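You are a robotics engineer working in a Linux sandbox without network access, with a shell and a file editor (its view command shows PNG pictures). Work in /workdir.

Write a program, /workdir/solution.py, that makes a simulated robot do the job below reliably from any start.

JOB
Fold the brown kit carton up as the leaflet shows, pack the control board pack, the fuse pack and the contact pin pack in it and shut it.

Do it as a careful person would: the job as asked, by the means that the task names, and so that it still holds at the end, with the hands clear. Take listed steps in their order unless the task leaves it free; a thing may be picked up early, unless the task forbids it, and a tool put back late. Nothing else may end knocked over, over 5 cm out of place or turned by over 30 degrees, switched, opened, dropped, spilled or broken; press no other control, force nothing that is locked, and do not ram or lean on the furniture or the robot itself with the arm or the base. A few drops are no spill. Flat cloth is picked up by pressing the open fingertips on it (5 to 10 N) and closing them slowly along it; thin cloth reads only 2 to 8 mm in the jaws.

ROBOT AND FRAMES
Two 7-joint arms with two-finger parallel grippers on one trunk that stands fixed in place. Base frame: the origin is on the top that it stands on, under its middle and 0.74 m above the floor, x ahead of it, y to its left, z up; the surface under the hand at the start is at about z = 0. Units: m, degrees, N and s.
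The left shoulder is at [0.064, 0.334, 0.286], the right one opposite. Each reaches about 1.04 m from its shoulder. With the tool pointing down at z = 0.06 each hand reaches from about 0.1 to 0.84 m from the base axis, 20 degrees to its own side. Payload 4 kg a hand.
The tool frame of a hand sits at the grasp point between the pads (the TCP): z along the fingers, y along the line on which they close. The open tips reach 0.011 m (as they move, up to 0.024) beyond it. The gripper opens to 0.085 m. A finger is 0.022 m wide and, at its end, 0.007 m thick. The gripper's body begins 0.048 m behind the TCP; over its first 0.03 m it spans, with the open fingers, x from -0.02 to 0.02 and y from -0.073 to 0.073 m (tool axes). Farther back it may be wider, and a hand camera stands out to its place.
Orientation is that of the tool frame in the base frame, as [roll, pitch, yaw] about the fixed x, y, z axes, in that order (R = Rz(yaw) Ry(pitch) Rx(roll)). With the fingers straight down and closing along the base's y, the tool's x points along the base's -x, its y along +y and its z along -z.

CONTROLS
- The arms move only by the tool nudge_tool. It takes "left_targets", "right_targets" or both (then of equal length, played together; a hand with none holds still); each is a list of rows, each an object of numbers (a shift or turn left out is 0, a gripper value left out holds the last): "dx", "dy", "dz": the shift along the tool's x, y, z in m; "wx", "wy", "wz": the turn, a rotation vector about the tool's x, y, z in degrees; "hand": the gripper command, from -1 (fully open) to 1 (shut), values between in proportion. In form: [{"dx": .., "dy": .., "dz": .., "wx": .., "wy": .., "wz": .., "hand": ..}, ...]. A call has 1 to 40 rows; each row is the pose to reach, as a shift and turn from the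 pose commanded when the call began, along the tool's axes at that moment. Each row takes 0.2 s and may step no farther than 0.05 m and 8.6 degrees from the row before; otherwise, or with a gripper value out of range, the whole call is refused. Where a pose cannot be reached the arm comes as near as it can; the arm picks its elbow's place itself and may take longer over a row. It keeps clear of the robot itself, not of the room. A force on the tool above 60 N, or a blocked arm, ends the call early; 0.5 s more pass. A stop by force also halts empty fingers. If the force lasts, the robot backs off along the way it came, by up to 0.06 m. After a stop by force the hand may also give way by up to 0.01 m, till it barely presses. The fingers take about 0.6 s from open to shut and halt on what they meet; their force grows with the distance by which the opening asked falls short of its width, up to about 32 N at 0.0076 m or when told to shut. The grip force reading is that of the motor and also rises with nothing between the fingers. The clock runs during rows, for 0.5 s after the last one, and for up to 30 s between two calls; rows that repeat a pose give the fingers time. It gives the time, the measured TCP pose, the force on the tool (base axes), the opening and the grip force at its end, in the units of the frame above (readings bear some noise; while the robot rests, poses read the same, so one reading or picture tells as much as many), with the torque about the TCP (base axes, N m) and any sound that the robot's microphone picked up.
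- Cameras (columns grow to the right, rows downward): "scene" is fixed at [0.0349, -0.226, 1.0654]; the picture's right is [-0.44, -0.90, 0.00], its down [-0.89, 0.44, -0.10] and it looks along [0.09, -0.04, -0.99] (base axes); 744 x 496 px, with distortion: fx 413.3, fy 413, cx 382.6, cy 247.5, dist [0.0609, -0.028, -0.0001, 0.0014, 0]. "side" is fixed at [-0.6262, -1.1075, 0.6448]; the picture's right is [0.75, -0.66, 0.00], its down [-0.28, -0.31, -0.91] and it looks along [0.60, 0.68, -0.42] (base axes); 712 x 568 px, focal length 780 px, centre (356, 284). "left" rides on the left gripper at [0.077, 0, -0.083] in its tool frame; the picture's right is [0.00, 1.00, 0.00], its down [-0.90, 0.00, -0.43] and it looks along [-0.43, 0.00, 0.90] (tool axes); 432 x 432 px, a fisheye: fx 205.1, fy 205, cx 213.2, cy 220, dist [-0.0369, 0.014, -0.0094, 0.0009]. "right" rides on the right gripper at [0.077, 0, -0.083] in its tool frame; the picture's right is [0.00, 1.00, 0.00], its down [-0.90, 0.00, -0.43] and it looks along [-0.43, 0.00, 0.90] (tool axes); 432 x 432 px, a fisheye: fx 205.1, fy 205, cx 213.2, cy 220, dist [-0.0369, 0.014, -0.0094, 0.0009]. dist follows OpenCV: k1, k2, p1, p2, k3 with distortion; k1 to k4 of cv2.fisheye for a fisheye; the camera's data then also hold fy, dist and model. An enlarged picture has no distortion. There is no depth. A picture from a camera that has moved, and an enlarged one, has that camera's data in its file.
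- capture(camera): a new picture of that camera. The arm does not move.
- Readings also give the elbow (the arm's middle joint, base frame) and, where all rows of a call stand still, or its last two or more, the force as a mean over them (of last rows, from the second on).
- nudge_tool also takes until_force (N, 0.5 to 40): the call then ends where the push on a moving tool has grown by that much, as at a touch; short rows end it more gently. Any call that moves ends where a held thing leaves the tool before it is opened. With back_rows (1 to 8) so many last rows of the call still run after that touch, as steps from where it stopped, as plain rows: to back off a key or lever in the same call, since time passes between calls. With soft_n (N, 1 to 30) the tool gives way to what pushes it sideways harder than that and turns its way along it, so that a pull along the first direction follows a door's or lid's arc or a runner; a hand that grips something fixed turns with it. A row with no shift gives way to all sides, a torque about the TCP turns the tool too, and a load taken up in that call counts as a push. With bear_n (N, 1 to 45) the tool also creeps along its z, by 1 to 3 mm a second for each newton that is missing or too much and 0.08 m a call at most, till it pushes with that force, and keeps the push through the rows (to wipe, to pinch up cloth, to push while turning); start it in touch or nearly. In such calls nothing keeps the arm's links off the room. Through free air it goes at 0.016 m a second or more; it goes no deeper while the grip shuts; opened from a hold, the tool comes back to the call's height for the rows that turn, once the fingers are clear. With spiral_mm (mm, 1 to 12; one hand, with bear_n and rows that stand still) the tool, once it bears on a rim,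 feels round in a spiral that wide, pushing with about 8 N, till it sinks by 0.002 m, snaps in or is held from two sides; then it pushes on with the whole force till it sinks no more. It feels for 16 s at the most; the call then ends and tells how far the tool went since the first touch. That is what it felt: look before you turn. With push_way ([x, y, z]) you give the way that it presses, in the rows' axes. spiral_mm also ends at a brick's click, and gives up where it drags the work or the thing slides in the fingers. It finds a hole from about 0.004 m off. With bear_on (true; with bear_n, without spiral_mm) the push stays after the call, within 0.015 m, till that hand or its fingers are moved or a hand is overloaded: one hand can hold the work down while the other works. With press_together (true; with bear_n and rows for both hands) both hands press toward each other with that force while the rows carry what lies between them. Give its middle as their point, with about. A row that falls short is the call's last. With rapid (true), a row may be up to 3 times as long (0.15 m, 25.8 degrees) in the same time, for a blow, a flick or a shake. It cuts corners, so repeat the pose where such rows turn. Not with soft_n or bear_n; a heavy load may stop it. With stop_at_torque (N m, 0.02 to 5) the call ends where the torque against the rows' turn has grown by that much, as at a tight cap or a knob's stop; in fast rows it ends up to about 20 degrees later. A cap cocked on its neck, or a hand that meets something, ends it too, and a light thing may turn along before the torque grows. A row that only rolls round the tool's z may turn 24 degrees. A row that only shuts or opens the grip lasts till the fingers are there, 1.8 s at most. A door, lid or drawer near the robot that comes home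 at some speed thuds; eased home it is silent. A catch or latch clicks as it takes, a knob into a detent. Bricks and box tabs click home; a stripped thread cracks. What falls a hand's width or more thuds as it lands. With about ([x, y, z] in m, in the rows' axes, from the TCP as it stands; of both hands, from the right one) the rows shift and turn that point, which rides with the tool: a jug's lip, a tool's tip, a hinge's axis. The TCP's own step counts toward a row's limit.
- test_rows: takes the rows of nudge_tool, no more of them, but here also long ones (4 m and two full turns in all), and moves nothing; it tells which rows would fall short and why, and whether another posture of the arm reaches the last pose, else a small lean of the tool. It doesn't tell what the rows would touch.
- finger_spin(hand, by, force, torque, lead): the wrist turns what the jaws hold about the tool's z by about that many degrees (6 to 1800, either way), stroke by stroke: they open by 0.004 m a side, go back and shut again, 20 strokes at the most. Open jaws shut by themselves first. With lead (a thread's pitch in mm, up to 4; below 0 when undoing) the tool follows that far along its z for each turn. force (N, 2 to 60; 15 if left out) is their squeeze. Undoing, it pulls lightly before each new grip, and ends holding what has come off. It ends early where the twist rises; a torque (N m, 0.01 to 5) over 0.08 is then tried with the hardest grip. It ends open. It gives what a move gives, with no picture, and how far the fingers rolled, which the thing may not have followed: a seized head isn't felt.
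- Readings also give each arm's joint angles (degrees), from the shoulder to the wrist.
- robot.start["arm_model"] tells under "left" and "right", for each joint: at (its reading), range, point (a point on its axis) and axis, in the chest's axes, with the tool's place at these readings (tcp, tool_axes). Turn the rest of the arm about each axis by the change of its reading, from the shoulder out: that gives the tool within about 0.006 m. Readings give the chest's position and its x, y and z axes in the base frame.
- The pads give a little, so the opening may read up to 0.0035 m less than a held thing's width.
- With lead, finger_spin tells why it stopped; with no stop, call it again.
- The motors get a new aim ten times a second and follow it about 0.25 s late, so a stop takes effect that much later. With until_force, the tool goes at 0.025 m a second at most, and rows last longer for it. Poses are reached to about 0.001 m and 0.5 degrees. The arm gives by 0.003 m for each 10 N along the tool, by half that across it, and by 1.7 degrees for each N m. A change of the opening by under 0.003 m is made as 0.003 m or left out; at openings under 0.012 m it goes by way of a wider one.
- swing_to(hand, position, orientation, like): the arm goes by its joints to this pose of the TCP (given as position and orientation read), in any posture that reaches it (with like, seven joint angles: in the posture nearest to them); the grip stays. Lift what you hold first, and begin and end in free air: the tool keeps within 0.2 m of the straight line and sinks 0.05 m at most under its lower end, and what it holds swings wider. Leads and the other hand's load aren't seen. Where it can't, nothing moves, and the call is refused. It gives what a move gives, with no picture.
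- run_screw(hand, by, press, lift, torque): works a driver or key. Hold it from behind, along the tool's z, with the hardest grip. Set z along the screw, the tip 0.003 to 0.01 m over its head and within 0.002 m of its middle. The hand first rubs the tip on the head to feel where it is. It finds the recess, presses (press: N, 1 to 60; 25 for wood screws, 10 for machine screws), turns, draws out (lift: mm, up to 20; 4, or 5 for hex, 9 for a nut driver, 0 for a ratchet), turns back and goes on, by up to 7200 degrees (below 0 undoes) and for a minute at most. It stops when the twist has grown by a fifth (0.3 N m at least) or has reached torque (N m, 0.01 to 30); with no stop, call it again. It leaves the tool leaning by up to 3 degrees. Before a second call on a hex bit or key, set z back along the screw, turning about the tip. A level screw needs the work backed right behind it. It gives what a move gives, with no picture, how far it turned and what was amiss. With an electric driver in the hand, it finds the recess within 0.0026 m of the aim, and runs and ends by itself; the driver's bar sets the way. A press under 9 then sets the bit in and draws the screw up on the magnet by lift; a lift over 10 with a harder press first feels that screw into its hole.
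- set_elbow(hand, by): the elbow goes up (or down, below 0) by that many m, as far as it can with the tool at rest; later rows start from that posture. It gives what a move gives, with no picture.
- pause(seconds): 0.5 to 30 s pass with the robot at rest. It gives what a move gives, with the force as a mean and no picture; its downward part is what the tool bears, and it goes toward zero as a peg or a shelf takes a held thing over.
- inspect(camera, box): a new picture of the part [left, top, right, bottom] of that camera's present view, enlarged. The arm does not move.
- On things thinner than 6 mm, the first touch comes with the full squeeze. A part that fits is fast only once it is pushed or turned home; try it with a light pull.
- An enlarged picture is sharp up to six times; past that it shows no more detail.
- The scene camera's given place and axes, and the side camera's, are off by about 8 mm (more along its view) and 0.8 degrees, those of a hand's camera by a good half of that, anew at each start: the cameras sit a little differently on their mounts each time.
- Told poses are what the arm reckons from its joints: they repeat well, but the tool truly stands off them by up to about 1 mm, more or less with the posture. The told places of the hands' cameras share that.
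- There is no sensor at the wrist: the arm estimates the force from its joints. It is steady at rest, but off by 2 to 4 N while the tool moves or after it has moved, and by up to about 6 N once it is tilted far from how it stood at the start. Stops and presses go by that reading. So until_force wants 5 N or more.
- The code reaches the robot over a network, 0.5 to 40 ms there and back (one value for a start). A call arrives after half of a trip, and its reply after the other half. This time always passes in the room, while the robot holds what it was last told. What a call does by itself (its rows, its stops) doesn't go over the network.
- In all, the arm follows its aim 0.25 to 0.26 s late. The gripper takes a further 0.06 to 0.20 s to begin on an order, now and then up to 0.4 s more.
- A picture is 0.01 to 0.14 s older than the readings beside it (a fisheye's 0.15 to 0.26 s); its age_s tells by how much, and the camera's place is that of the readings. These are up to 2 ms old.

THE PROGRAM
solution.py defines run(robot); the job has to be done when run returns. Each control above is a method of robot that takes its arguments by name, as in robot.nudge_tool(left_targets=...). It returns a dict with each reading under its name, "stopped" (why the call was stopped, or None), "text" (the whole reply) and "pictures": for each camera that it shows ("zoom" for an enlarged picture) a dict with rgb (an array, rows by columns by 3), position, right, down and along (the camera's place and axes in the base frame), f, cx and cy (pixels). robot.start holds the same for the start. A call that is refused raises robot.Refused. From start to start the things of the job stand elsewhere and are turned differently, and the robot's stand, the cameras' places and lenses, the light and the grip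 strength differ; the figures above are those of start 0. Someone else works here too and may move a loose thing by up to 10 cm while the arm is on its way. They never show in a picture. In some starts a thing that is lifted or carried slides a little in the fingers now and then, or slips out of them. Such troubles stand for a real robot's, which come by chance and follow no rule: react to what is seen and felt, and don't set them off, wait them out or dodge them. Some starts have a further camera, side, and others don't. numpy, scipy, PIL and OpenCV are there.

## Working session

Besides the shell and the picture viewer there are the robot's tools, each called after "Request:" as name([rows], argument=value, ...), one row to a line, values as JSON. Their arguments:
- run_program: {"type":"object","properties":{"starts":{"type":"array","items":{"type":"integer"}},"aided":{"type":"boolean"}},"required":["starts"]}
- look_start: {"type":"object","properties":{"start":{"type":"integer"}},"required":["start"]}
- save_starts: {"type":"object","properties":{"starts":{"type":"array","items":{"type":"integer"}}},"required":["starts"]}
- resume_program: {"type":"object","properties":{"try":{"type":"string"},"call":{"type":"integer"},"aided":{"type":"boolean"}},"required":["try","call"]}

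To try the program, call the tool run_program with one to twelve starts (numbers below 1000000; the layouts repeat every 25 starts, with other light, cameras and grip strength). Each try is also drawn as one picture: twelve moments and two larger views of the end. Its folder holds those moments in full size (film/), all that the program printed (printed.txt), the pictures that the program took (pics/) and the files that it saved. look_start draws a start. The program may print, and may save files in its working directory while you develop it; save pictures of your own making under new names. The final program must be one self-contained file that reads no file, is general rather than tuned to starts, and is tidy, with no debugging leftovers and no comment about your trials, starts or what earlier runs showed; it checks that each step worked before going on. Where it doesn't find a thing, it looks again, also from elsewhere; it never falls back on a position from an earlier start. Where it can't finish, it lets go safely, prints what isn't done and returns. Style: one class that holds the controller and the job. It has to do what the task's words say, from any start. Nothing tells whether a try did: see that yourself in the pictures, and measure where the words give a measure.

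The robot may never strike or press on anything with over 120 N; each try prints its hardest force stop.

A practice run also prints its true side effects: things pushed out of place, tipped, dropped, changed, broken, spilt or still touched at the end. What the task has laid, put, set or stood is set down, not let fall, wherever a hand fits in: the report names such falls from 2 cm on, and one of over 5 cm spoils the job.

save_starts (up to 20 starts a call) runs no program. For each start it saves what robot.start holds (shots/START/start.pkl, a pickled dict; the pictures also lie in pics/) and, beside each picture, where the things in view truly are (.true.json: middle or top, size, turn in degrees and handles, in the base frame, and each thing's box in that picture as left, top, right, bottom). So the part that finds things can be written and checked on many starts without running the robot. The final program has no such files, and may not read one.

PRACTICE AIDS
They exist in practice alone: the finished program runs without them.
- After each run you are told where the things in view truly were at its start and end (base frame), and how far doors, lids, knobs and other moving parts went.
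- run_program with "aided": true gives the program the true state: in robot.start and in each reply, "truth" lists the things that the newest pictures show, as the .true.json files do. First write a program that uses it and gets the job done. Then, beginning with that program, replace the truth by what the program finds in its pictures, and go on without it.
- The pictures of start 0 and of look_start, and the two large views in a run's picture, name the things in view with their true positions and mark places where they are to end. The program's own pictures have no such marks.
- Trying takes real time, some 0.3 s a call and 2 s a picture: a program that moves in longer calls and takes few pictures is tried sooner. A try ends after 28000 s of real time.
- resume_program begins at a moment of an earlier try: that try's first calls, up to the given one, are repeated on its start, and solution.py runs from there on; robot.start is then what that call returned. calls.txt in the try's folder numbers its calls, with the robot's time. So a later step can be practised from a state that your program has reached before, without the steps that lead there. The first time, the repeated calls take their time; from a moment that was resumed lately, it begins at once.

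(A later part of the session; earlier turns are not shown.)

```bash
cd /workdir; cat dev/p0_head.py dev/p1_motion.py
```

```text
"""Folds the kit carton up as its leaflet shows, packs the three packs in it and shuts it."""
import re
from collections import namedtuple
from itertools import product

import cv2
import numpy as np
from scipy.optimize import least_squares
from scipy.spatial import cKDTree
from scipy.spatial.transform import Rotation

HANDS = ("left", "right")
OTHER = {"left": "right", "right": "left"}
UP = np.array([0.0, 0.0, 1.0])
WIDE = 0.085                                    # full opening of a gripper
FINGER_WIDTH, FINGER_THICK = 0.022, 0.007
CARD = 0.003                                    # thickness of the card


def _both_halves(half):
    return half + [(-u, v) for u, v in reversed(half)]


def _blank():
    """The flat blank in mm; u runs across it, v from the front wall to the lid.

    For each panel: its parent, a point of its crease, the way from the crease outward, its outline.
    """
    def strip(parent, way, half):
        return parent, (0, half[0][1]), (0, way), _both_halves(half)

    panels = {
        "floor": (None, (0, 0), (0, 1), _both_halves([(91.5, -76.7), (91.5, 76.7)])),
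        "front": strip("floor", -1, [(93, -76.7), (93, -124.7)]),
        "rim": strip("front", -1, [(88.7, -124.7), (88.7, -131.2)]),
        "inner": strip("rim", -1, [(88.5, -131.2), (85.7, -176.2), (68, -176.2), (66, -179.5),
                                   (35, -179.5), (33, -176.2)]),
        "back": strip("floor", 1, [(91.5, 76.7), (91.5, 124.5)]),
        "lid": strip("back", 1, [(87.3, 124.5), (87.3, 267.6)]),
        "flap": strip("lid", 1, [(82, 267.6), (70.7, 307)]),
    }
    for sign, end in ((1, "far"), (-1, "near")):
        for name, parent, crease, way, outline in (
            ("side", "floor", (91.5, 0), (1, 0), [(91.5, -73.5), (139.5, -73.5), (139.5, 73.5), (91.5, 73.5)]),
            ("front ear", end + " side", (116, -73.3), (0, -1),
             [(94.6, -73.3), (137.5, -73.3), (137.5, -111.5), (127.5, -131.7), (94.6, -131.7)]),
            ("back ear", end + " side", (116, 73.3), (0, 1),
             [(94.6, 73.3), (137.5, 73.3), (137.5, 107.5), (127.5, 127.5), (94.6, 127.5)]),
            ("wing", "lid", (87, 210), (1, 0),
             [(87, 131), (95, 132.5), (103, 138), (112, 148), (120, 160), (127, 175), (127, 245.5), (87, 260)]),
        ):
            panels[f"{end} {name}"] = (parent, (sign * crease[0], crease[1]), (sign * way[0], way[1]),
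                                       [(sign * u, v) for u, v in outline])
    return panels


Panel = namedtuple("Panel", "parent crease way outline")
PANELS = {name: Panel(parent, np.array([*crease, 0.0]) / 1000, np.array([*way, 0.0]),
                      np.array([(u, v, 0.0) for u, v in outline]) / 1000)
          for name, (parent, crease, way, outline) in _blank().items()}

# Balls round a hand, in its tool frame: x, y, z, radius, and the share of the opening that adds to y.
HAND_BALLS = np.array(
    [(0, s * y, z, r, s * k) for s in (1, -1) for y, z, r, k in
     ((0.004, 0.010, 0.012, 0.5), (0.008, -0.012, 0.014, 0.5), (0.020, -0.036, 0.020, 0.4), (0.040, -0.062, 0.022, 0.15))]
    + [(0, 0, -0.075, 0.038, 0), (0, 0, -0.12, 0.042, 0), (0, 0, -0.17, 0.044, 0), (0, 0, -0.215, 0.044, 0),
       (0, 0, -0.26, 0.046, 0), (0.082, 0, -0.092, 0.022, 0), (-0.05, 0, -0.066, 0.02, 0), (-0.05, 0, -0.095, 0.02, 0),
       (0.055, 0.025, -0.16, 0.026, 0), (0.055, -0.025, -0.16, 0.026, 0)])
FINGER_BALLS = [0, 1, 4, 5]
ARM_BALLS = [(1, 3, k) for k in (0.3, 0.48, 0.66, 0.84, 1.0)] + [(3, 5, k) for k in (0.2, 0.4, 0.6, 0.8, 1.0)]
RADII = np.r_[HAND_BALLS[:, 3], [0.05] * len(ARM_BALLS)]

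Step = namedtuple("Step", "pose width")                  # a tool pose and the opening that goes with it
Stroke = namedtuple("Stroke", "steps pace hold", defaults=[0])   # steps played in one go, then a rest in s
Move = namedtuple("Move", "hand steps cost tag")         # one way to do a stroke
Plan = namedtuple("Plan", "move joints balls cost")      # that way, with the arm's postures along it


class Stuck(Exception):
    """A step of the job cannot be done."""


def unit(v):
    v = np.asarray(v, float)
    return v / np.linalg.norm(v, axis=-1, keepdims=True)


def turn(axis, degrees):
    return Rotation.from_rotvec(unit(axis) * np.radians(degrees)).as_matrix()


def frame(axes, origin):
    pose = np.eye(4)
    pose[:3, :3], pose[:3, 3] = axes, origin
    return pose


def apply(pose, points):
    return np.asarray(points, float) @ pose[:3, :3].T + pose[:3, 3]


def moved(step, shift):
    return Step(frame(step.pose[:3, :3], step.pose[:3, 3] + shift), step.width)


def tool_axes(closing, lean=(0, 0, 0)):
    """Fingers down and closing along `closing`; then the wrist leans along `lean`, by its length in degrees."""
    y = unit(closing)
    axes = np.column_stack([np.cross(y, -UP), y, -UP])
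    size = np.linalg.norm(lean)
    return turn(np.cross(UP, lean), size) @ axes if size > 1e-9 else axes


def tip_length(width):
    """How far the fingertips reach beyond the TCP at this opening."""
    return 0.024 - 0.057 * (1 - np.sqrt(1 - (width / 0.114 - 0.087) ** 2))


def tip_at(point, axes, width=0.0):
    return Step(frame(axes, np.asarray(point) - tip_length(width) * axes[:, 2]), width)


def tip_of(step):
    return apply(step.pose, (0, 0, tip_length(step.width)))


def tip_corner(axes, toward):
    """From the middle of the shut fingertips to their edge or corner that reaches farthest that way."""
    share = np.clip(unit(toward) @ axes[:, :2] / 0.05, -1, 1)
    return axes[:, :2] @ (share * (FINGER_WIDTH / 2, FINGER_THICK))


def steps_between(a, b, length, degrees=7.0):
    """Even steps from a to b (without a), with the fingertips on a straight line."""
    spin = Rotation.from_matrix(a.pose[:3, :3].T @ b.pose[:3, :3]).as_rotvec()
    start, end = tip_of(a), tip_of(b)
    count = int(max(np.linalg.norm(end - start) / length, np.degrees(np.linalg.norm(spin)) / degrees) - 1e-6) + 1
    return [tip_at(start + k * (end - start), a.pose[:3, :3] @ Rotation.from_rotvec(k * spin).as_matrix(),
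                   a.width + k * (b.width - a.width)) for k in np.arange(1, count + 1) / count]


def panel_pose(name, angles):
    """Takes a panel's points in the flat blank to where they are with the creases at these angles."""
    panel = PANELS[name]
    if panel.parent is None:
        return np.eye(4)
    fold = turn(np.cross(panel.way, UP), angles.get(name, 0.0))
    return panel_pose(panel.parent, angles) @ frame(fold, panel.crease - fold @ panel.crease)


def fill(outline, pitch):
    """Points about `pitch` apart over a flat convex outline."""
    middle = np.mean(outline, axis=0)
    points = [middle[None]]
    rings = int(np.linalg.norm(outline - middle, axis=1).max() / pitch) + 1
    for k in np.arange(1, rings + 1) / rings:
        ring = middle + k * (outline - middle)
        for a, b in zip(ring, np.roll(ring, 1, axis=0)):
            points.append(np.linspace(a, b, int(np.linalg.norm(b - a) / pitch) + 1, endpoint=False))
    return np.concatenate(points)


def settled(angle):
    """Where a crease comes to rest after it was folded this far and held there."""
    return max(0.0, 0.65 * (angle - 12))


class CartonPacker:
    def __init__(self, robot):
        self.robot = robot
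        self.state = robot.start
        self.sounds = []
        self.aim = {hand: self.measured(hand) for hand in HANDS}
        self.arms = {hand: self.read_arm(hand) for hand in HANDS}
        self.mounts = self.mount_balls()
        self.random = np.random.default_rng(0)
        self.pinning = None          # (hand, spot on the blank) while a hand pins the carton down
        self.carrying = None         # the pack that a hand holds
        self.carton = np.eye(4)      # from the blank's (u, v, up) to the base frame
        self.angles = {}             # crease angles in degrees; 0 where left out
        self.room = []               # points on the things that stand around
        self.packs = {}
        self.update_obstacles()

    # ------------------------------------------------------------------ readings and plain moves

    def note(self, reply):
        self.state = reply
        self.sounds += [line for line in reply["text"].splitlines() if "click" in line]
        return reply

    def measured(self, hand):
        axes = Rotation.from_euler("xyz", self.state[hand + "_orientation"], degrees=True).as_matrix()
        return Step(frame(axes, self.state[hand + "_position"]), min(WIDE, self.state[hand + "_grip_width"]))

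    def joints(self, hand):
        return np.radians(self.state[hand + "_joint angles"])

    def lag(self, hand):
        """How far the tool stands off its aim, which tells what pushes on it."""
        return self.measured(hand).pose[:3, 3] - self.aim[hand].pose[:3, 3]

    def play(self, paths, pace=0.02, **options):
        """Moves the hands through their steps, `pace` m a row at most. Tells whether all were reached."""
        rows = {}
        for hand, steps in paths.items():
            rows[hand] = [row for a, b in zip([self.aim[hand], *steps], steps) for row in steps_between(a, b, pace)]
        first, count = 0, max(map(len, rows.values()))
        while first < count:
            batch = {hand: [steps[min(k, len(steps) - 1)] for k in range(first, min(count, first + 40))]
                     for hand, steps in rows.items()}
            targets = {hand + "_targets": [self.row(hand, step) for step in steps] for hand, steps in batch.items()}
            reply = self.note(self.robot.nudge_tool(**targets, **options))
            short = bool(reply["stopped"]) or "out of reach" in reply["text"]
            for hand, steps in batch.items():
                self.aim[hand] = Step(self.measured(hand).pose, steps[-1].width) if short else steps[-1]
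            card_slid = re.search(r"stopped in row (\d+).*held thing left", reply["text"])
            if card_slid and not self.carrying:
                done = first + int(card_slid[1])
                for hand, steps in rows.items():
                    self.aim[hand] = Step(self.aim[hand].pose, steps[min(done, len(steps)) - 1].width)
                return done >= count or self.play({hand: steps[min(done, len(steps) - 1):] for hand, steps in rows.items()}, pace, **options)
            if short:
                return False
            first += 40
        return True

    def row(self, hand, step):
        change = np.linalg.inv(self.aim[hand].pose) @ step.pose
        spin = Rotation.from_matrix(change[:3, :3]).as_rotvec(degrees=True)
        values = (*change[:3, 3], *spin, np.clip(1 - 2 * step.width / WIDE, -1, 1))
        return dict(zip(("dx", "dy", "dz", "wx", "wy", "wz", "hand"), map(float, values)))

    def grip(self, hand, width):
        step = Step(self.aim[hand].pose, width)
        self.note(self.robot.nudge_tool(**{hand + "_targets": [self.row(hand, step)]}))
        self.aim[hand] = step

    def swing(self, hand, joints):
        pose = self.forward(hand, joints)[0]
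        try:
            reply = self.note(self.robot.swing_to(
                hand=hand, position=pose[:3, 3].tolist(), like=np.degrees(joints).tolist(),
                orientation=Rotation.from_matrix(pose[:3, :3]).as_euler("xyz", degrees=True).tolist()))
        except self.robot.Refused:
            return False
        self.aim[hand] = Step(self.measured(hand).pose if reply["stopped"] else pose, self.aim[hand].width)
        return not reply["stopped"]

    # ------------------------------------------------------------------ kinematics

    def read_arm(self, hand):
        model, chest = self.robot.start["arm_model"][hand], np.array(self.robot.start["chest position"])
        axes = unit(model["axis"])
        cross = np.array([np.cross(axis, -np.eye(3)) for axis in axes])
        low, high = np.radians(model["range"]).T
        return dict(at=np.radians(model["at"]), low=low, high=high, axes=axes, cross=cross, cross2=cross @ cross,
                    points=np.array(model["point"]) + chest,
                    tool=frame(np.array(model["tool_axes"]).T, np.array(model["tcp"]) + chest))

    def forward(self, hand, joints):
        """The tool's pose, and a point and the axis of each joint, for any array of postures."""
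        arm = self.arms[hand]
        change = (joints - arm["at"])[..., None, None]
        turns = np.eye(3) + np.sin(change) * arm["cross"] + (1 - np.cos(change)) * arm["cross2"]
        shape = joints.shape[:-1]
        axes, shift = np.broadcast_to(np.eye(3), shape + (3, 3)), np.zeros(shape + (3,))
        points, ways = [], []
        for k in range(7):
            points.append(axes @ arm["points"][k] + shift)
            ways.append(axes @ arm["axes"][k])
            axes = axes @ turns[..., k, :, :]
            shift = points[-1] - axes @ arm["points"][k]
        pose = np.zeros(shape + (4, 4))
        pose[..., :3, :] = axes @ arm["tool"][:3]
        pose[..., :3, 3] += shift
        pose[..., 3, 3] = 1
        return pose, np.stack(points, -2), np.stack(ways, -2)

    def inverse(self, hand, joints, goals, rounds):
        """Damped least squares from these postures to these poses: the postures, and what each still misses."""
        arm = self.arms[hand]
        for k in range(rounds + 1):
            pose, points, ways = self.forward(hand, joints)
            spin = Rotation.from_matrix(goals[:, :3, :3] @ pose[:, :3, :3].transpose(0, 2, 1)).as_rotvec()
            miss = np.concatenate([goals[:, :3, 3] - pose[:, :3, 3], 0.3 * spin], axis=1)
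            if k == rounds:
                return joints, np.linalg.norm(miss, axis=1)
            effect = np.concatenate([np.cross(ways, pose[:, None, :3, 3] - points), 0.3 * ways], axis=2)
            change = (effect @ np.linalg.solve(effect.transpose(0, 2, 1) @ effect + 1e-4 * np.eye(6), miss[..., None]))[..., 0]
            change *= np.minimum(1, 0.5 / (np.abs(change).max(axis=1, keepdims=True) + 1e-9))
            joints = np.clip(joints + change, arm["low"], arm["high"])

    def first_guesses(self, hand, poses):
        """For each pose a few elbow-up postures to start the search from."""
        arm = self.arms[hand]
        wrist = poses[:, :3, 3] - 0.31 * poses[:, :3, 2] - arm["points"][0]
        bearing = np.arctan2(wrist[:, 1], wrist[:, 0]) * arm["axes"][0, 2]
        guesses = np.radians([(swivel, 30, swivel, 110, 0, 40, roll) for swivel in (-45, -20, 0, 20, 45) for roll in (-90, 90)])
        guesses = np.repeat(guesses[None], len(poses), axis=0)
        guesses[..., 0] += bearing[:, None]
        return np.clip(guesses, arm["low"], arm["high"])

    # ------------------------------------------------------------------ clearance

    def mount_balls(self):
        """The robot's fixed parts as balls (x, y, z, radius): the camera mast and the feet of the arms."""
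        mast = [(0, 0, 0.02, 0.05), (0, 0, 0.045, 0.048), (-0.17, 0, 0.8, 0.11)]
        mast += [(x, 0, 0.095, 0.027) for x in (-0.07, -0.04, 0, 0.025, 0.047)]
        mast += [(-0.26 * (z - 0.1), 0, z, 0.024) for z in np.arange(0.12, 0.75, 0.035)]
        feet = [(*self.arms[hand]["points"][0, :2], z, 0.066) for hand in HANDS for z in np.arange(0.02, 0.31, 0.04)]
        return np.array(mast + feet)

    def carton_points(self, angles=None, pose=None, without=()):
        angles, pose = self.angles if angles is None else angles, self.carton if pose is None else pose
        return np.concatenate([apply(pose @ panel_pose(name, angles), fill(panel.outline, 0.014))
                               for name, panel in PANELS.items() if name not in without])

    def update_obstacles(self, without=(), peaks=()):
        far_away = np.array([[9.0, 9.0, 9.0]])
        self.fixed = cKDTree(np.concatenate([far_away, *self.room, *(self.pack_points(name) for name in self.packs)]))
        card = np.concatenate([self.carton_points({**self.angles, **angles}, without=without) for angles in ({}, *peaks)])
        self.card = cKDTree(np.concatenate([far_away, card[card[:, 2] > 0.006]]))

    def balls(self, hand, joints, width):
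        """Middles of the balls that enclose the arm, for any array of postures."""
        pose, points, _ = self.forward(hand, joints)
        width = np.broadcast_to(width, joints.shape[:-1])[..., None]
        local = np.broadcast_to(HAND_BALLS[:, :3], joints.shape[:-1] + (len(HAND_BALLS), 3)).copy()
        local[..., 1] += width * HAND_BALLS[:, 4]
        local[..., FINGER_BALLS, 2] += tip_length(width) - 0.024
        on_hand = local @ np.swapaxes(pose[..., :3, :3], -1, -2) + pose[..., None, :3, 3]
        on_arm = np.stack([(1 - k) * points[..., a, :] + k * points[..., b, :] for a, b, k in ARM_BALLS], -2)
        return np.concatenate([on_hand, on_arm], -2)

    def balls_now(self, hand):
        return self.balls(hand, self.joints(hand), self.aim[hand].width)

    def clearance(self, balls, slack=None):
        """Least gap to the room, the carton and the robot's fixed parts.

        With a slack the fingers may touch the table; with one above zero also the carton,
        which the rest of the hand may then come so much nearer to.
        """
        flat = balls.reshape(-1, 3)
        shape = balls.shape[:-1]
        card = self.card.query(flat, distance_upper_bound=0.12)[0].reshape(shape) - RADII
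        table = balls[..., 2] - RADII
        if slack is not None:
            table[..., FINGER_BALLS] = 1
        if slack:
            card[..., FINGER_BALLS] = 1
        card = np.minimum(card, table) + (slack or 0)
        fixed = self.fixed.query(flat, distance_upper_bound=0.12)[0].reshape(shape) - RADII
        square = (flat ** 2).sum(1)[:, None] + (self.mounts[:, :3] ** 2).sum(1) - 2 * flat @ self.mounts[:, :3].T
        mounts = (np.sqrt(np.abs(square)) - self.mounts[:, 3]).min(1).reshape(shape) - RADII
        mounts[..., len(HAND_BALLS)] = 1
        return np.minimum(np.minimum(card, fixed), mounts).min(-1)

    @staticmethod
    def gap(balls, others):
        """Least gap between arms; `others` is one posture's balls."""
        square = (balls ** 2).sum(-1)[..., None] + (others ** 2).sum(-1) - 2 * balls @ others.T
        return (np.sqrt(np.abs(square)) - RADII[:, None] - RADII).min((-1, -2))

    # ------------------------------------------------------------------ planning

    def plans(self, moves, slack=0.012, samples=12):
        """Those of the moves that an arm can follow, with a posture for each, the best first."""
        found = []
        for hand in HANDS:
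            own = [move for move in moves if move.hand == hand]
            if not own:
                continue
            arm, count = self.arms[hand], min(samples, max(len(move.steps) for move in own))
            picks = [[move.steps[int(round(k))] for k in np.linspace(0, len(move.steps) - 1, count)] for move in own]
            poses = np.array([[step.pose for step in steps] for steps in picks])
            widths = np.array([[step.width for step in steps] for steps in picks])
            guesses = self.first_guesses(hand, poses[:, 0])
            which = np.repeat(np.arange(len(own)), guesses.shape[1])
            track = guesses.reshape(-1, 1, 7)
            for k in range(count):
                joints, miss = self.inverse(hand, track[:, -1], poses[which, k], 5 if k else 18)
                room = np.minimum(joints - arm["low"], arm["high"] - joints).min(1)
                good = (miss < 0.002) & (room > np.radians(3))
                track, which = np.concatenate([track, joints[:, None]], axis=1)[good], which[good]
                if not len(which):
                    break
            if not len(which):
                continue
            track = track[:, 1:]
            balls = self.balls(hand, track, widths[which])
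            free = self.clearance(balls, slack).min(1)
            room = np.degrees(np.minimum(track - arm["low"], arm["high"] - track).min((1, 2)))
            cost = (np.array([own[k].cost for k in which]) + 2 * np.clip(1 - room / 15, 0, 1) ** 2
                    + 3 * np.clip(1 - free / 0.03, 0, 1) ** 2 + 0.15 * np.abs(np.diff(track, axis=1)).max(2).sum(1)
                    + 0.1 * np.abs(track[:, 0] - self.joints(hand)).max(1)
                    + 0.3 * np.abs(track[:, :, 2]).max(1) ** 2 + 0.2 * np.abs(track[:, :, 4]).max(1) ** 2)
            kept = {}
            for k in np.argsort(cost):
                alike = kept.setdefault(which[k], [])
                if free[k] > 0.003 and len(alike) < 3 and all(np.abs(track[k, 0] - other).max() > 0.3 for other in alike):
                    alike.append(track[k, 0])
                    found.append(Plan(own[which[k]], track[k], balls[k], cost[k]))
        return sorted(found, key=lambda plan: plan.cost)

    def best_beside(self, plans, hand, others, limit=np.inf):
        """The best of this hand's plans while the other arm takes these postures: (cost, plan)."""
        plans, best = [plan for plan in plans if plan.move.hand == hand], (limit, None)
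        for first in range(0, len(plans), 60):
            batch = plans[first:first + 60]
            if batch[0].cost >= best[0]:
                break
            balls = np.array([plan.balls for plan in batch])
            gap = np.min([self.gap(balls, one).min(1) for one in others], axis=0)
            costs = np.where(gap > 0.012, 3 * np.clip(1 - gap / 0.05, 0, 1) ** 2, np.inf) + [plan.cost for plan in batch]
            if costs.min() < best[0]:
                best = (costs.min(), batch[int(costs.argmin())])
        return best

    def best_pair(self, firsts, seconds):
        """The best two plans that the two arms can carry out side by side: (cost, first, second)."""
        best = (np.inf, None, None)
        for hand in HANDS:
            for first in [plan for plan in firsts if plan.move.hand == hand][:24]:
                cost, second = self.best_beside(seconds, OTHER[hand], first.balls, best[0] - first.cost)
                if second:
                    best = (cost + first.cost, first, second)
        return best

    def route(self, hand, goal, width):
        """Postures to swing through to the goal, clear of everything; None if there are none."""
        arm, start, others = self.arms[hand], self.joints(hand), self.balls_now(OTHER[hand])

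        def free(joints):
            balls = self.balls(hand, joints, width)
            return np.minimum(self.clearance(balls), self.gap(balls, others) - 0.01)

        along = np.linspace(0, 1, 17)[:, None]
        at_start, at_goal = free(np.array([start, goal])) - 0.004

        def clear(a, b):
            joints = a[..., None, :] + along * (b - a)[..., None, :]
            need = np.minimum(0.025, np.minimum(at_start + 0.04 * np.abs(joints - start).max(-1),
                                                at_goal + 0.04 * np.abs(joints - goal).max(-1)))
            return (free(joints) > need).all(-1)

        if clear(start, goal):
            return [goal]
        for spread in (0.15, 0.3, 0.5, 0.7):
            share = self.random.uniform(0, 1, (150, 1))
            vias = start + share * (goal - start) + spread * (self.random.normal(size=(150, 7)) - (0, 0.8, 0, 0.3, 0, 0, 0))
            vias = np.clip(vias, arm["low"] + 0.1, arm["high"] - 0.1)
            vias = vias[free(vias) > 0.03]
            if not len(vias):
                continue
            early, late = vias[clear(start, vias)], vias[clear(vias, goal)]
            pairs = sorted(product(early, late), key=lambda pair: np.linalg.norm(
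                np.diff([start, *pair, goal], axis=0), axis=1).sum() + 0.3 * (pair[0] != pair[1]).any())
            for a, b in pairs[:40]:
                if (a == b).all():
                    return [a, goal]
                if clear(a, b):
                    return [a, b, goal]
        return None

    def travel(self, hand, goal, width=None):
        """Brings the arm to a posture through free air. Tells whether it got there."""
        width = self.aim[hand].width if width is None else width
        for _ in range(2):
            if np.abs(goal - self.joints(hand)).max() < 0.02:
                break
            route = self.route(hand, goal, max(width, self.aim[hand].width) if width else 0.0)
            if route is None:
                return False
            if not width and self.aim[hand].width:
                self.grip(hand, 0.0)
            if all(self.swing_in_parts(hand, joints) for joints in route):
                break
        else:
            return False
        if abs(width - self.aim[hand].width) > 1e-4:
            self.grip(hand, width)
        return True

    def swing_in_parts(self, hand, goal, depth=2):
        if self.swing(hand, goal):
            return True
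        return (depth > 0 and not self.state["stopped"]
                and self.swing_in_parts(hand, (self.joints(hand) + goal) / 2, depth - 1)
                and self.swing_in_parts(hand, goal, depth - 1))

    def park(self, hand):
        """Takes the arm up and out to its own side."""
        for bearing in (-15, -45, 10):
            if self.travel(hand, np.r_[np.radians([bearing, 5, 0, 85, 0, 90]), self.joints(hand)[6]]):
                return True
        return False

    def take_up(self, *plans):
        """Brings each plan's arm to its first posture, moving an arm that is in the way aside."""
        def arrive(plan):
            return self.travel(plan.move.hand, plan.joints[0], plan.move.steps[0].width)

        if all(arrive(plan) for plan in plans) or all(arrive(plan) for plan in plans[::-1]):
            return
        for plan in plans:
            other = OTHER[plan.move.hand]
            if (not self.pinning or self.pinning[0] != other) and self.park(other):
                if arrive(plan) and all(arrive(rest) for rest in plans):
                    return
        raise Stuck("an arm finds no free way to its work")
```

```bash
cd /workdir; cat dev/p3_job.py; cat dev/foot_dev.py dev/t.py dev/mk.sh
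```

```text
    # ------------------------------------------------------------------ the carton's frame

    def at(self, u, v, height=CARD / 2):
        return apply(self.carton, (u, v, height - CARD / 2))

    @property
    def across(self):
        return self.carton[:3, 0]

    @property
    def lengthwise(self):
        return self.carton[:3, 1]

    def crease(self, name, offset=0.0, angles=None):
        """A point of a panel's crease, the way outward and the way up from it when unfolded."""
        panel = PANELS[name]
        pose = self.carton @ panel_pose(panel.parent, self.angles if angles is None else angles)
        return apply(pose, panel.crease + offset * np.abs(np.cross(panel.way, UP))), pose[:3, :3] @ panel.way, pose[:3, 2]

    def closings(self):
        return self.across, -self.across, self.lengthwise, -self.lengthwise

    # ------------------------------------------------------------------ pinning the carton down

    def pin_moves(self, spots):
        moves = []
        for (u, v, cost), hand, closing in product(spots, HANDS, self.closings()):
            for lean in [np.zeros(3)] + [size * turn(UP, way) @ self.across for size in (16, 30) for way in range(0, 360, 45)]:
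                axes = tool_axes(closing, lean)
                down = tip_at(self.at(u, v, CARD) - tip_corner(axes, -UP), axes)
                moves.append(Move(hand, [moved(down, 0.085 * UP), down], cost + (np.linalg.norm(lean) / 45) ** 2, (u, v)))
        return moves

    def pin(self, plan, depth=0.014):
        hand, down = plan.move.hand, plan.move.steps[-1]
        self.play({hand: [moved(down, 0.012 * UP)]}, 0.025)
        self.pinning = (hand, plan.move.tag)
        if not self.play({hand: [moved(down, -depth * UP)]}, 0.006) or not depth - 0.006 < self.lag(hand)[2] < depth + 0.004:
            self.unpin()
            raise Stuck("the fingertip did not come down on the flat card")

    def unpin(self):
        if self.pinning:
            hand, self.pinning = self.pinning[0], None
            self.rise(hand)

    def rise(self, hand, height=0.09):
        now = self.aim[hand]
        self.play({hand: [moved(now, max(0.01, height - tip_of(now)[2]) * UP)]}, 0.025)

    def rim_pins(self):
        """The fingertips, leaning outward, bear on the outer edge of the rim and leave the opening free."""
        moves, out = [], -self.lengthwise
        for u, hand, closing, lean in product((0, -0.045, 0.045), HANDS, self.closings(), (25, 38, 50)):
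            axes = tool_axes(closing, lean * out)
            inward = tip_corner(axes, -out)
            down = tip_at(self.at(u, -0.078, 0.051) - inward + 0.008 * unit(inward), axes)
            moves.append(Move(hand, [moved(down, 0.05 * UP), down], 10 * abs(u) + lean / 50, (u, -0.078)))
        return moves

    def stage(self, moves, spots, moving=(), peaks=()):
        """Pins the carton at one of the spots and brings the other hand to the start of the best move."""
        self.update_obstacles(without=moving)
        plans = self.plans(moves)
        self.update_obstacles(peaks=peaks)
        if self.pinning and any(self.pinning[1] == spot[:2] for spot in spots):
            cost, plan = self.best_beside(plans, OTHER[self.pinning[0]], [self.balls_now(self.pinning[0])])
            if plan and cost < plans[0].cost + 1.0 and self.travel(plan.move.hand, plan.joints[0], plan.move.steps[0].width):
                return plan.move
        cost, plan, pin = self.best_pair(plans, self.plans(self.pin_moves(spots), slack=0) if spots else self.plans(self.rim_pins(), slack=0.005))
        self.update_obstacles()
        if plan is None:
            raise Stuck("the two hands cannot both reach the carton")
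        self.unpin()
        self.take_up(pin, plan)
        self.pin(pin, 0.014 if spots else 0.008)
        return plan.move

    # ------------------------------------------------------------------ folding a panel that lies flat

    def nose_at(self, point, out, axes):
        """The shut fingertips with their lower front edge at this point, facing against `out`."""
        corner = tip_corner(axes, -out - UP)
        return tip_at(point - corner - UP * (tip_corner(axes, -UP)[2] - corner[2]), axes)

    def lift_grips(self, out):
        """Ways to hold the shut fingers against a cut edge, with what each costs."""
        along = np.cross(out, UP)
        for sign, lean in product((1, -1), (4, 14, 24)):
            yield tool_axes(sign * along, -lean * out), lean / 40
            yield tool_axes(sign * out, -lean * out), lean / 40 + 3
            for slant in (-10, 10):
                yield tool_axes(sign * out, slant * along - lean * out), lean / 40 + 4

    def lift_strokes(self, crease, out, length, axes, arc, gap=0.009):
        """The fingertips bear on a panel's cut edge and carry it up by friction: a short lift, then the arc."""
        def nose(radius, degrees):
            return self.nose_at(crease + turn(np.cross(out, UP), degrees) @ (radius * out - 0.002 * UP), out, axes)

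        down, touch = nose(length + gap, 0), nose(length - 0.008, 0)
        short = [nose(length - 0.009, a) for a in np.linspace(5, 31, 6)]
        return [([moved(down, 0.09 * UP), moved(down, 0.012 * UP)], 0.025), ([down, touch], 0.005), (short, 0.006, 3),
                ([moved(short[-1], 0.024 * out), moved(down, 0.008 * UP), down, nose(length - 0.005, 0)], 0.008),
                ([self.nose_at(point, out, axes) for point in arc], 0.008)]

    def fold_moves(self, name, offsets, length, angle):
        moves = []
        for offset, hand in product(offsets, HANDS):
            crease, out, up = self.crease(name, offset)
            arc = [crease + turn(np.cross(out, up), a) @ ((length - 0.009) * out - CARD / 2 * up)
                   for a in np.linspace(6, angle, int(angle / 6))]
            for axes, cost in self.lift_grips(out):
                strokes = self.lift_strokes(crease, out, length, axes, arc)
                strokes[-1] += (7,)
                back = strokes[-1][0][:int(len(arc) * 0.5):-2]
                strokes.append((back + [moved(back[-1], 0.06 * UP)], 0.02))
                moves.append(Move(hand, sum((stroke[0] for stroke in strokes), []), 5 * abs(offset) + cost, strokes))
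        return moves

    def perform(self, hand, strokes, shift=0.0):
        for stroke in strokes:
            self.do(hand, Stroke(*stroke), shift)

    def do(self, hand, stroke, shift=0.0):
        if not self.play({hand: [moved(step, shift) for step in stroke.steps]}, stroke.pace):
            raise Stuck("a hand was stopped on its way")
        if stroke.hold:
            self.note(self.robot.pause(seconds=stroke.hold))

    def lift(self, move, out):
        """Plays a move that begins with lift strokes. The edge is found by feel, and must come along."""
        hand, (approach, touch, short, again, *rest) = move.hand, move.tag
        self.perform(hand, [approach])
        shift = np.zeros(3)
        for wanted in (0.0055, 0.0065, 0.005, 0.0075):
            self.perform(hand, [touch], shift)
            for _ in range(5):
                missing = wanted - self.lag(hand) @ out
                if abs(missing) < 0.001:
                    break
                shift = shift - 1.2 * missing * out
                self.play({hand: [moved(touch[0][-1], shift)]}, 0.005)
            self.perform(hand, [short], shift)
            if self.lag(hand) @ out > 0.0025:
                self.carton[:3, 3] += shift - 0.0025 * out
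                return self.perform(hand, [again, *rest], shift)
            self.play({hand: [moved(step, shift) for step in again[0][:2]]})
        self.rise(hand)
        raise Stuck("the edge of a panel does not come up")

    def fold_flat(self, name, offsets, length, angle, spots):
        self.lift(self.stage(self.fold_moves(name, offsets, length, angle), spots), self.crease(name)[1])
        self.angles[name] = settled(angle)
        self.update_obstacles()

    # ------------------------------------------------------------------ the front wall

    def inner_wall(self, wall, roll):
        """With the front wall and the roll at these angles: the inner wall's outer face at its crease,
        the way along it and the way out of it."""
        rim = np.interp(roll, (0, 20, 110, 180), (0, 10, 20, 65))
        pose = self.carton @ panel_pose("inner", {"front": wall, "rim": rim, "inner": roll - rim})
        return apply(pose, PANELS["inner"].crease - CARD / 2 * UP), -pose[:3, 1], -pose[:3, 2]

    def bend_moves(self):
        """Shut fingers bend the inner wall's own crease. They bear toward it all the way, which spares the rim's."""
        moves, out = [], -self.lengthwise
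        for hand, (axes, cost) in product(HANDS, self.lift_grips(out)):
            arc = []
            for roll in np.linspace(14, 120, 21):
                crease, along, normal = self.inner_wall(0, roll)
                below = np.interp(roll, (45, 100, 135), (0.008, 0.014, 0.018))
                arc.append(crease + 0.04 * along + below * (axes[:, 2] if normal @ axes[:, 2] > 0 else -along))
            strokes = self.lift_strokes(self.at(0, -0.128), out, 0.0482, axes, arc)
            arc = strokes.pop()[0]
            back = arc[-2:8:-2]
            strokes += [(arc[:7], 0.008), (arc[7:14], 0.008), (arc[14:], 0.008, 2), (back + [moved(back[-1], 0.01 * out + 0.05 * UP)], 0.015)]
            moves.append(Move(hand, sum((stroke[0] for stroke in strokes), []), cost, strokes))
        return moves

    def front_moves(self):
        """Shut fingers lift the front wall by the corner that the bent inner wall makes, and stand it up against the ears."""
        moves = []
        crease, out, up = self.crease("front")
        arc = [crease + turn(np.cross(out, up), a) @ (np.interp(a, (30, 80), (0.047, 0.038)) * out - CARD / 2 * up)
               for a in np.linspace(6, 90, 15)]
        for hand, (axes, cost) in product(HANDS, self.lift_grips(out)):
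            strokes = self.lift_strokes(crease, out, 0.056, axes, arc, 0.045)
            strokes[-1] += (5,)
            back = strokes[-1][0][:5:-2]
            strokes.append((back + [moved(back[-1], 0.02 * out), moved(back[-1], 0.02 * out + 0.07 * UP)], 0.02))
            moves.append(Move(hand, sum((stroke[0] for stroke in strokes), []), cost, strokes))
        return moves

    def roll_moves(self):
        """The back of the shut fingers rolls the inner wall over the ears; then their knuckle bears on the rim
        while their tips push the wall home, so that its tabs drop."""
        moves, out = [], -self.lengthwise
        path = [(40, 45), (51, 60), (58, 68), (65, 76), (72, 84), (77, 92), (81, 100), (84, 108), (86, 116), (88, 124), (89, 132), (90, 140),
                (90, 148), (90, 156), (90, 164), (90, 172)]
        for hand, sign, slant in product(HANDS, (1, -1), (0, -10, 10)):
            def leaning(degrees):
                return turn(np.cross(out, UP), degrees) @ tool_axes(sign * out, slant * self.across)

            def against(point, normal, axes):
                share = normal @ axes[:, 1]
                return tip_at(point + 0.004 * (normal + axes[:, 2]) + 0.0075 * np.clip(share / 0.4, -1, 1) * axes[:, 1], axes)

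            arc = []
            for wall, roll in path:
                crease, along, normal = self.inner_wall(wall, roll)
                arc.append(against(crease + np.interp(roll, (100, 172), (0.03, 0.036)) * along, normal, leaning(4)))
            tuck = [tip_at(self.at(0, v, height), leaning(lean)) for lean, v, height in (
                (4, -0.060, 0.015), (4, -0.065, 0.014), (4, -0.065, 0.007), (4, -0.065, 0.001), (8, -0.068, 0.001), (8, -0.068, -0.004))]
            away = tip_at(self.at(0, -0.05, 0.022), leaning(8))
            strokes = [([moved(arc[0], 0.04 * UP), arc[0]], 0.025), (arc[:7], 0.008), (arc[7:10], 0.005), (arc[10:13], 0.005), (arc[13:], 0.005),
                       *[([step], 0.003) for step in tuck], ([away, moved(away, 0.08 * UP)], 0.02)]
            moves.append(Move(hand, sum((stroke[0] for stroke in strokes), []), (slant / 16) ** 2, strokes))
        return moves

    # ------------------------------------------------------------------ the back wall and the lid

    def lid_moves(self):
        """A hand pinches a wing and swings back wall and lid up in one piece, drawing them taut."""
        moves, out = [], self.lengthwise
        for side, hand, sign, first, last in product((1, -1), HANDS, (1, -1), (20, 0, -20), (-36, -50)):
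            def holding(angle, pull, width):
                axes = tool_axes(sign * self.across, np.interp(angle, (0, 95), (first, last)) * out)
                pose = self.carton @ panel_pose("lid", {"back": angle, "lid": -0.04 * angle})
                return tip_at(apply(pose, (side * 0.086, 0.182 + pull, 0.026)) + 0.012 * axes[:, 2], axes, width)

            down, free = holding(0, 0, 0.03), holding(46, 0, 0.03)
            strokes = [([moved(down, 0.07 * UP), down], 0.025), ([holding(0, 0, 0)], 0.01),
                       ([holding(a, 0, 0) for a in np.linspace(6, 95, 15)], 0.015, 5),
                       ([holding(a, 0, 0) for a in np.linspace(84, 46, 6)], 0.02), ([free], 0.01),
                       ([moved(free, -0.05 * free.pose[:3, 2])], 0.025)]
            moves.append(Move(hand, sum((stroke[0] for stroke in strokes), []), 1.5 - (first - last) / 50, strokes))
        return moves

    def shut_moves(self):
        """Shut fingers carry the lid over. They draw it forward all the way, which keeps the back wall up."""
        moves, out = [], self.lengthwise

        def on_lid(back, lid, reach):
            pose = self.carton @ panel_pose("lid", {"back": back, "lid": lid})
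            return apply(pose, PANELS["lid"].crease + (0, reach, -CARD / 2)), pose[:3, 2]

        for hand, sign, lean in product(HANDS, (1, -1), (16, 24, 32)):
            def pressing(angle):
                axes = tool_axes(sign * self.across, np.interp(angle, (10, 70), (4, lean)) * out)
                point, push = on_lid(90, angle, 0.115)
                return tip_at(point - tip_corner(axes, push), axes)

            axes = tool_axes(sign * self.across, 4 * out)
            rising = [self.nose_at(on_lid(back, lid, 0.1446)[0] - below * UP, out, axes)
                      for back, lid, below in np.linspace((self.angles["back"] - 10, self.angles["lid"], 0.038), (84, 8, 0.028), 7)]
            over = [pressing(angle) for angle in (15, 25, 35, 45, 52, 59, 66, 72, 76, 80, 85, 90)]
            start = moved(rising[0], 0.012 * out)
            strokes = [([moved(start, 0.06 * UP), start], 0.025), (rising, 0.012), (over[:3], 0.012), *[([step], 0.006) for step in over[3:]],
                       ([moved(over[-1], -0.005 * UP)], 0.003, 5), ([moved(over[-1], 0.01 * UP)], 0.003), ([moved(over[-1], 0.08 * UP)], 0.01)]
            moves.append(Move(hand, sum((stroke[0] for stroke in strokes), []), lean / 40, strokes))
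        return moves

    # ------------------------------------------------------------------ dragging

    def drag(self, shift, spots):
        shift = np.r_[shift, 0.0]
        moves = [Move(m.hand, [moved(m.steps[0], shift), *(moved(m.steps[1], k * shift) for k in (1, 0.66, 0.33, 0)), m.steps[0]][::-1], m.cost, m.tag)
                 for m in self.pin_moves(spots)]
        plan = self.plans(moves, slack=0)[0]
        self.unpin()
        self.take_up(plan)
        hand, down = plan.move.hand, plan.move.steps[1]
        self.pin(Plan(Move(hand, [down], 0, plan.move.tag), None, None, 0), 0.008)
        self.play({hand: [moved(self.aim[hand], shift + 0.003 * unit(shift))]}, 0.005)
        self.play({hand: [moved(self.aim[hand], -0.003 * unit(shift))]}, 0.012)
        self.unpin()
        self.carton[:3, 3] += shift
        self.update_obstacles()

    # ------------------------------------------------------------------ the ears

    def ear_moves(self, name, angle):
        moves = []
        crease, out, up = self.crease(name)
        inward, side = unit(up * (1, 1, 0)), self.crease(PANELS[name].parent)[0]
        hinge = side + out * (out @ (crease - side)) - 0.0012 * inward
        for hand, closing, lean in product(HANDS, self.closings(), [np.zeros(3), 12 * inward, 12 * out, -12 * out]):
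            axes = tool_axes(closing, lean)

            def against(degrees, height):
                fold = turn(np.cross(out, inward), degrees)
                push = fold @ inward
                return tip_at(hinge + height * UP + 0.042 * fold @ out - CARD / 2 * push - tip_corner(axes, push) * (1, 1, 0), axes)

            arc = [against(*pair) for pair in np.linspace((-56, 0.02), (angle, 0.012), 21)]
            back = [against(*pair) for pair in np.linspace((angle - 15, 0.011), (70, 0.006), 5)]
            strokes = [([moved(arc[0], 0.08 * UP), arc[0]], 0.025), (arc, 0.015, 5), (back + [moved(back[-1], 0.08 * UP)], 0.02)]
            moves.append(Move(hand, sum((stroke[0] for stroke in strokes), []), (np.linalg.norm(lean) / 20) ** 2, strokes))
        return moves

    def fold_ear(self, name, angle, spots):
        move = self.stage(self.ear_moves(name, angle), spots)
        self.perform(move.hand, move.tag)
        self.angles[name] = settled(angle)
        self.update_obstacles()

    def pack_points(self, name):
        return self.packs[name]


import time as _t
from PIL import Image
np.set_printoptions(precision=4,suppress=True,linewidth=200)
_LOG=open('log.txt','w')
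def print(*a):
    _LOG.write(' '.join(map(str,a))+'\n');_LOG.flush()
class Spy:
    def __init__(s,r): s.r=r;s.start=r.start;s.Refused=r.Refused;s.truth={};s.n=0;s.take(r.start);s.verbose=False
    def take(s,r):
        s.fresh={t['name'].replace('brown kit carton ',''):t for t in r.get('truth') or []}; s.truth.update(s.fresh)
    def __getattr__(s,k):
        def f(**a):
            try: r=getattr(s.r,k)(**a)
            except s.Refused as e:
                print('  REFUSED',k,a.get('hand'),str(e)[:160]); raise
            s.n+=1; s.take(r)
            ex=[l for l in r['text'].split('\n') if not l.startswith(('time','left_','right_','chest','left joints','right joints')) and 'of its own' not in l]
            ex=[e for e in ex if e and e!='taken' and 'stops so far' not in e]
            if ex: print('  #%d'%s.n,k,[e[:200] for e in ex])
            return r
        return f
class Dev(CartonPacker):
    loud=False
    def __init__(s,robot):
        super().__init__(Spy(robot))
    def local(s,p): return np.round(apply(np.linalg.inv(s.carton),p)*1000+(0,0,1.5),1)
    def play(s,paths,pace=0.02,**o):
        ok=super().play(paths,pace,**o)
        if s.loud or not ok:
            for h in paths: print('  #%d t%.0f'%(s.robot.n,s.state['time']),h[0],'tip',s.local(tip_of(s.measured(h))),'lag',np.round(s.carton[:3,:3].T@s.lag(h)*1000,1),'F',np.round(s.carton[:3,:3].T@s.state[h+'_force'],0),'w',s.state[h+'_grip_width'],'' if ok else ('SHORT',s.state[h+'_joint angles']))
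        return ok
    def names(s):
        far='right' if s.side>0 else 'left'; near='left' if s.side>0 else 'right'
        m={'front':'front wall','rim':'wall top','inner':'inner wall','back':'back wall','lid':'lid','flap':'lid flap'}
        for e,t in(('far',far),('near',near)):
            m.update({e+' side':t+' side',e+' front ear':t+' front ear',e+' back ear':t+' back ear',e+' wing':t+' lid wing'})
        return m
    def peek(s,*cams,say=True):
        seen={}
        if type(s.robot.r).__name__=='Fake' and s.robot.n>1: return {}
        for c in cams or ('scene',):
            s.robot.capture(camera=c); seen.update(s.robot.fresh)
        s.true_pose(seen)
        got={k:seen[n]['now'] for k,n in s.names().items() if n in seen}
        s.angles.update(got); s.update_obstacles()
        if say: print('#%d t%.0f'%(s.robot.n,s.state['time']),'TRUE',s.carton[:2,3],round(s.yaw,1),{k:v for k,v in got.items() if abs(v)>0.6})
        return got
    def true_pose(s,seen):
        T=seen.get('brown kit carton') or s.robot.truth['brown kit carton']; a=np.radians(T['yaw']); s.side=1 if np.cos(a)>0 else -1
        c=np.array(T['centre'][:2]); 
        src=[(0,0)];dst=[c]
        for n,p in(('front wall',(0,-.0767)),('back wall',(0,.0767)),('right side',(.0916,0)),('left side',(-.0916,0))):
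            if n in seen: src.append(p);dst.append(seen[n]['pivot'][:2])
        def res(x):
            R=np.array([[np.cos(x[2]),-np.sin(x[2])],[np.sin(x[2]),np.cos(x[2])]])
            return np.r_[(np.array(src)@R.T+x[:2]-dst).ravel(),0.1*(x[2]-a)]
        x=least_squares(res,[*c,a]).x; a=x[2]; s.yaw=np.degrees(a)
        s.carton=frame(np.column_stack([s.side*np.array([np.cos(a),np.sin(a),0]),(-np.sin(a),np.cos(a),0),UP]),(*x[:2],CARD/2))
        s.update_obstacles()
    def zoom(s,cam,p,half=0.16):
        c=s.robot.start['pictures'].get(cam) if hasattr(s,'pics0')==False else s.pics0[cam]
        if c is None or cam in HANDS: c=s.robot.capture(camera=cam)['pictures'][cam]
        q=(np.array(p)-c['position'])@np.array([c['right'],c['down'],c['along']]).T
        u,v,w=c['cx']+c['f']*q[0]/q[2],c['cy']+c['f']*q[1]/q[2],c['f']*half/q[2]; H,W=c['rgb'].shape[:2]
        s.robot.inspect(camera=cam,box=[int(max(0,u-w)),int(max(0,v-.75*w)),int(min(W-1,u+w)),int(min(H-1,v+.75*w))])
    def stage(s,moves,spots,*a):
        t=_t.time(); m=super().stage(moves,spots,*a)
        z=lambda st:np.round(s.carton[:3,:3].T@st.pose[:3,2],2).tolist()+np.round(s.carton[:3,:3].T@st.pose[:3,1],0).tolist()
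        print('#%d stage'%s.robot.n,m.hand,z(m.steps[0]),np.round(np.degrees(s.joints(m.hand))),'pin',s.pinning,z(s.aim[s.pinning[0]]),'F',s.state[s.pinning[0]+'_force'],'%.0fs'%(_t.time()-t))
        return m
    def resume(s,pin=None,lag=0.0117):
        s.pics0={c:s.robot.capture(camera=c)['pictures'][c] for c in('side','scene')}
        s.peek('scene','side'); s.true_room()
        for h in HANDS:
            if s.aim[h].width<0.002: s.aim[h]=Step(s.aim[h].pose,0.0)
        if pin: s.pinning=pin; s.aim[pin[0]]=moved(s.aim[pin[0]],-lag*UP)
    watch=None; show=()
    def do(s,hand,stroke,*a):
            super().do(hand,stroke,*a)
            if s.watch is not None: s.zoom('side',*s.watch); print('     ',{k:s.robot.fresh[n]['now'] for k,n in s.names().items() if n in s.robot.fresh and (k in s.show if s.show else abs(s.robot.fresh[n]['now'])>0.6)})
    def true_room(s):
        s.room=[];s.packs={}
        for n,t in s.robot.truth.items():
            if 'size' not in t or 'carton' in n or n=='inside': continue
            a=np.radians(t['yaw']);T=frame(turn(UP,t['yaw']),(*t['centre'][:2],0));x,y,z=t['size'];x/=2;y/=2
            if n=='leaflet': s.room.append(apply(T,fill(np.array([(-x,-y,0),(x,-y,0),(x,-y+.135,z),(-x,-y+.135,z)]),0.015)))
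            else: s.room.append(apply(T,fill(np.array([(-x,-y,z),(x,-y,z),(x,y,z),(-x,y,z)]),0.015)))
        s.update_obstacles()
def run(robot):
    d=Dev(robot)
    try: trial(d)
    except Stuck as e: print('STUCK',e)
    except Exception:
        import traceback; print(traceback.format_exc())
LID=('back','lid','flap','far wing','near wing')
def trial(d):
    d.resume(('right',(0,0.05)),0.0115); d.loud=False
    for name,s in (('near wing',1),('far wing',-1)):
        d.fold_flat(name,(0,),0.040,155,[(s*0.045,0.21,0),(s*0.055,0.175,0.3)])
        d.peek('scene','side')
    d.loud=True; d.show=LID; d.watch=(d.at(0,0.05,0.08),0.2)
    m=d.stage(d.lid_moves(),[],LID); d.perform(m.hand,m.tag)
    d.unpin(); d.angles.update(back=40,lid=0); d.peek('scene','side')
    m=d.stage(d.shut_moves(),[],LID)
    d.watch=(d.at(0,0.01,0.05),0.14)
    d.perform(m.hand,m.tag); d.unpin(); d.robot.pause(seconds=5); d.peek('scene','side'); d.zoom('side',*d.watch)
#!/bin/bash
cd /workdir; cat dev/p0_head.py dev/p1_motion.py $(ls dev/p2_vision.py 2>/dev/null) dev/p3_job.py dev/foot_dev.py dev/${1:-t.py} > solution.py; python3 -m py_compile solution.py
```

Request:
resume_program(try="runs/046_start5", call=249, aided=true)

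```text
start 5: the program ran to its end; ended at 638 s after 77 calls; force stops 0; side effects: none; picture: runs/055_start5/film.png
truly, at the start (base frame, m): brown kit carton middle [0.224, -0.134, 0.002], turned -3.0 degrees; control board pack middle [0.197, 0.263, 0.01], turned 39.0 degrees; brown kit carton inside top [0.224, -0.132, 0.003], turned -3.0 degrees; fuse pack middle [0.318, 0.268, 0.009], turned -61.0 degrees; contact pin pack middle [0.278, -0.442, 0.009], turned 5.0 degrees; brown kit carton right lid wing middle [0.34, 0.059, 0.002], turned to 0.0 degrees (shut 90.0, open 0.0); brown kit carton right back ear middle [0.344, -0.04, 0.002], turned to 0.0 degrees (shut 90.0, open 0.0); brown kit carton right front ear middle [0.333, -0.243, 0.002], turned to -0.0 degrees (shut 90.0, open 0.0); brown kit carton right side middle [0.339, -0.14, 0.002], turned to 0.0 degrees (shut 90.0, open 0.0); brown kit carton lid middle [0.234, 0.062, 0.002], turned to 0.0 degrees (shut 90.0, open 0.0); brown kit carton back wall middle [0.229, -0.034, 0.002], turned to -0.0 degrees (shut 90.0, open 0.0); brown kit carton lid flap middle [0.239, 0.153, 0.002], turned to 0.0 degrees (shut 90.0, open 0.0); brown kit carton inner wall middle [0.215, -0.289, 0.002], turned to 0.0 degrees (shut 90.0, open 0.0); brown kit carton wall top middle [0.217, -0.262, 0.002], turned to -0.0 degrees (shut 90.0, open 0.0); brown kit carton front wall middle [0.218, -0.235, 0.002], turned to -0.0 degrees (shut 90.0, open 0.0); brown kit carton left lid wing middle [0.129, 0.071, 0.002], turned to 0.0 degrees (shut 90.0, open 0.0)
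truly, at the end (base frame, m): brown kit carton middle [0.253, -0.105, 0.002], turned 7.0 degrees; control board pack middle [0.197, 0.314, 0.01], turned 4.0 degrees; brown kit carton inside top [0.253, -0.104, 0.003], turned 7.0 degrees; fuse pack middle [0.332, 0.285, 0.009], turned -63.0 degrees; contact pin pack middle [0.278, -0.442, 0.009], turned 5.0 degrees; brown kit carton lid flap middle [0.23, 0.092, 0.148], turned to 94.0 degrees (shut 90.0, open 0.0); brown kit carton wall top middle [0.262, -0.178, 0.05], turned to 78.2 degrees (shut 90.0, open 0.0); brown kit carton front wall middle [0.262, -0.182, 0.026], turned to 89.5 degrees (shut 90.0, open 0.0); brown kit carton inner wall middle [0.261, -0.175, 0.027], turned to 100.7 degrees (shut 90.0, open 0.0); brown kit carton lid middle [0.234, 0.057, 0.084], turned to 4.7 degrees (shut 90.0, open 0.0); brown kit carton right side middle [0.344, -0.095, 0.026], turned to 88.7 degrees (shut 90.0, open 0.0); brown kit carton right lid wing middle [0.322, 0.056, 0.099], turned to 88.9 degrees (shut 90.0, open 0.0); brown kit carton left lid wing middle [0.148, 0.036, 0.099], turned to 87.4 degrees (shut 90.0, open 0.0); brown kit carton left side middle [0.162, -0.116, 0.026], turned to 88.7 degrees (shut 90.0, open 0.0); brown kit carton right back ear middle [0.309, -0.023, 0.026], turned to 84.7 degrees (shut 90.0, open 0.0); brown kit carton back wall middle [0.242, -0.011, 0.017], turned to 40.8 degrees (shut 90.0, open 0.0)
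truly, parts that move: brown kit carton right lid wing turns from 90 (shut) to 0 (open) degrees: 0 at the start, 0 to 150.5 on the way, 88.9 at the end; brown kit carton right back ear turns from 90 (shut) to 0 (open) degrees: 0 at the start, 0 to 90.1 on the way, 84.7 at the end; brown kit carton right front ear turns from 90 (shut) to 0 (open) degrees: -0 at the start, -0 to 90.7 on the way, 89.6 at the end; brown kit carton right side turns from 90 (shut) to 0 (open) degrees: 0 at the start, 0 to 88.8 on the way, 88.7 at the end; brown kit carton lid turns from 90 (shut) to 0 (open) degrees: 0 at the start, -0.2 to 19.9 on the way, 4.7 at the end; brown kit carton back wall turns from 90 (shut) to 0 (open) degrees: -0 at the start, -0.2 to 90.6 on the way, 40.8 at the end; brown kit carton lid flap turns from 90 (shut) to 0 (open) degrees: 0 at the start, 0 to 94.1 on the way, 94 at the end; brown kit carton inner wall turns from 90 (shut) to 0 (open) degrees: 0 at the start, 0 to 100.7 on the way, 100.7 at the end
```

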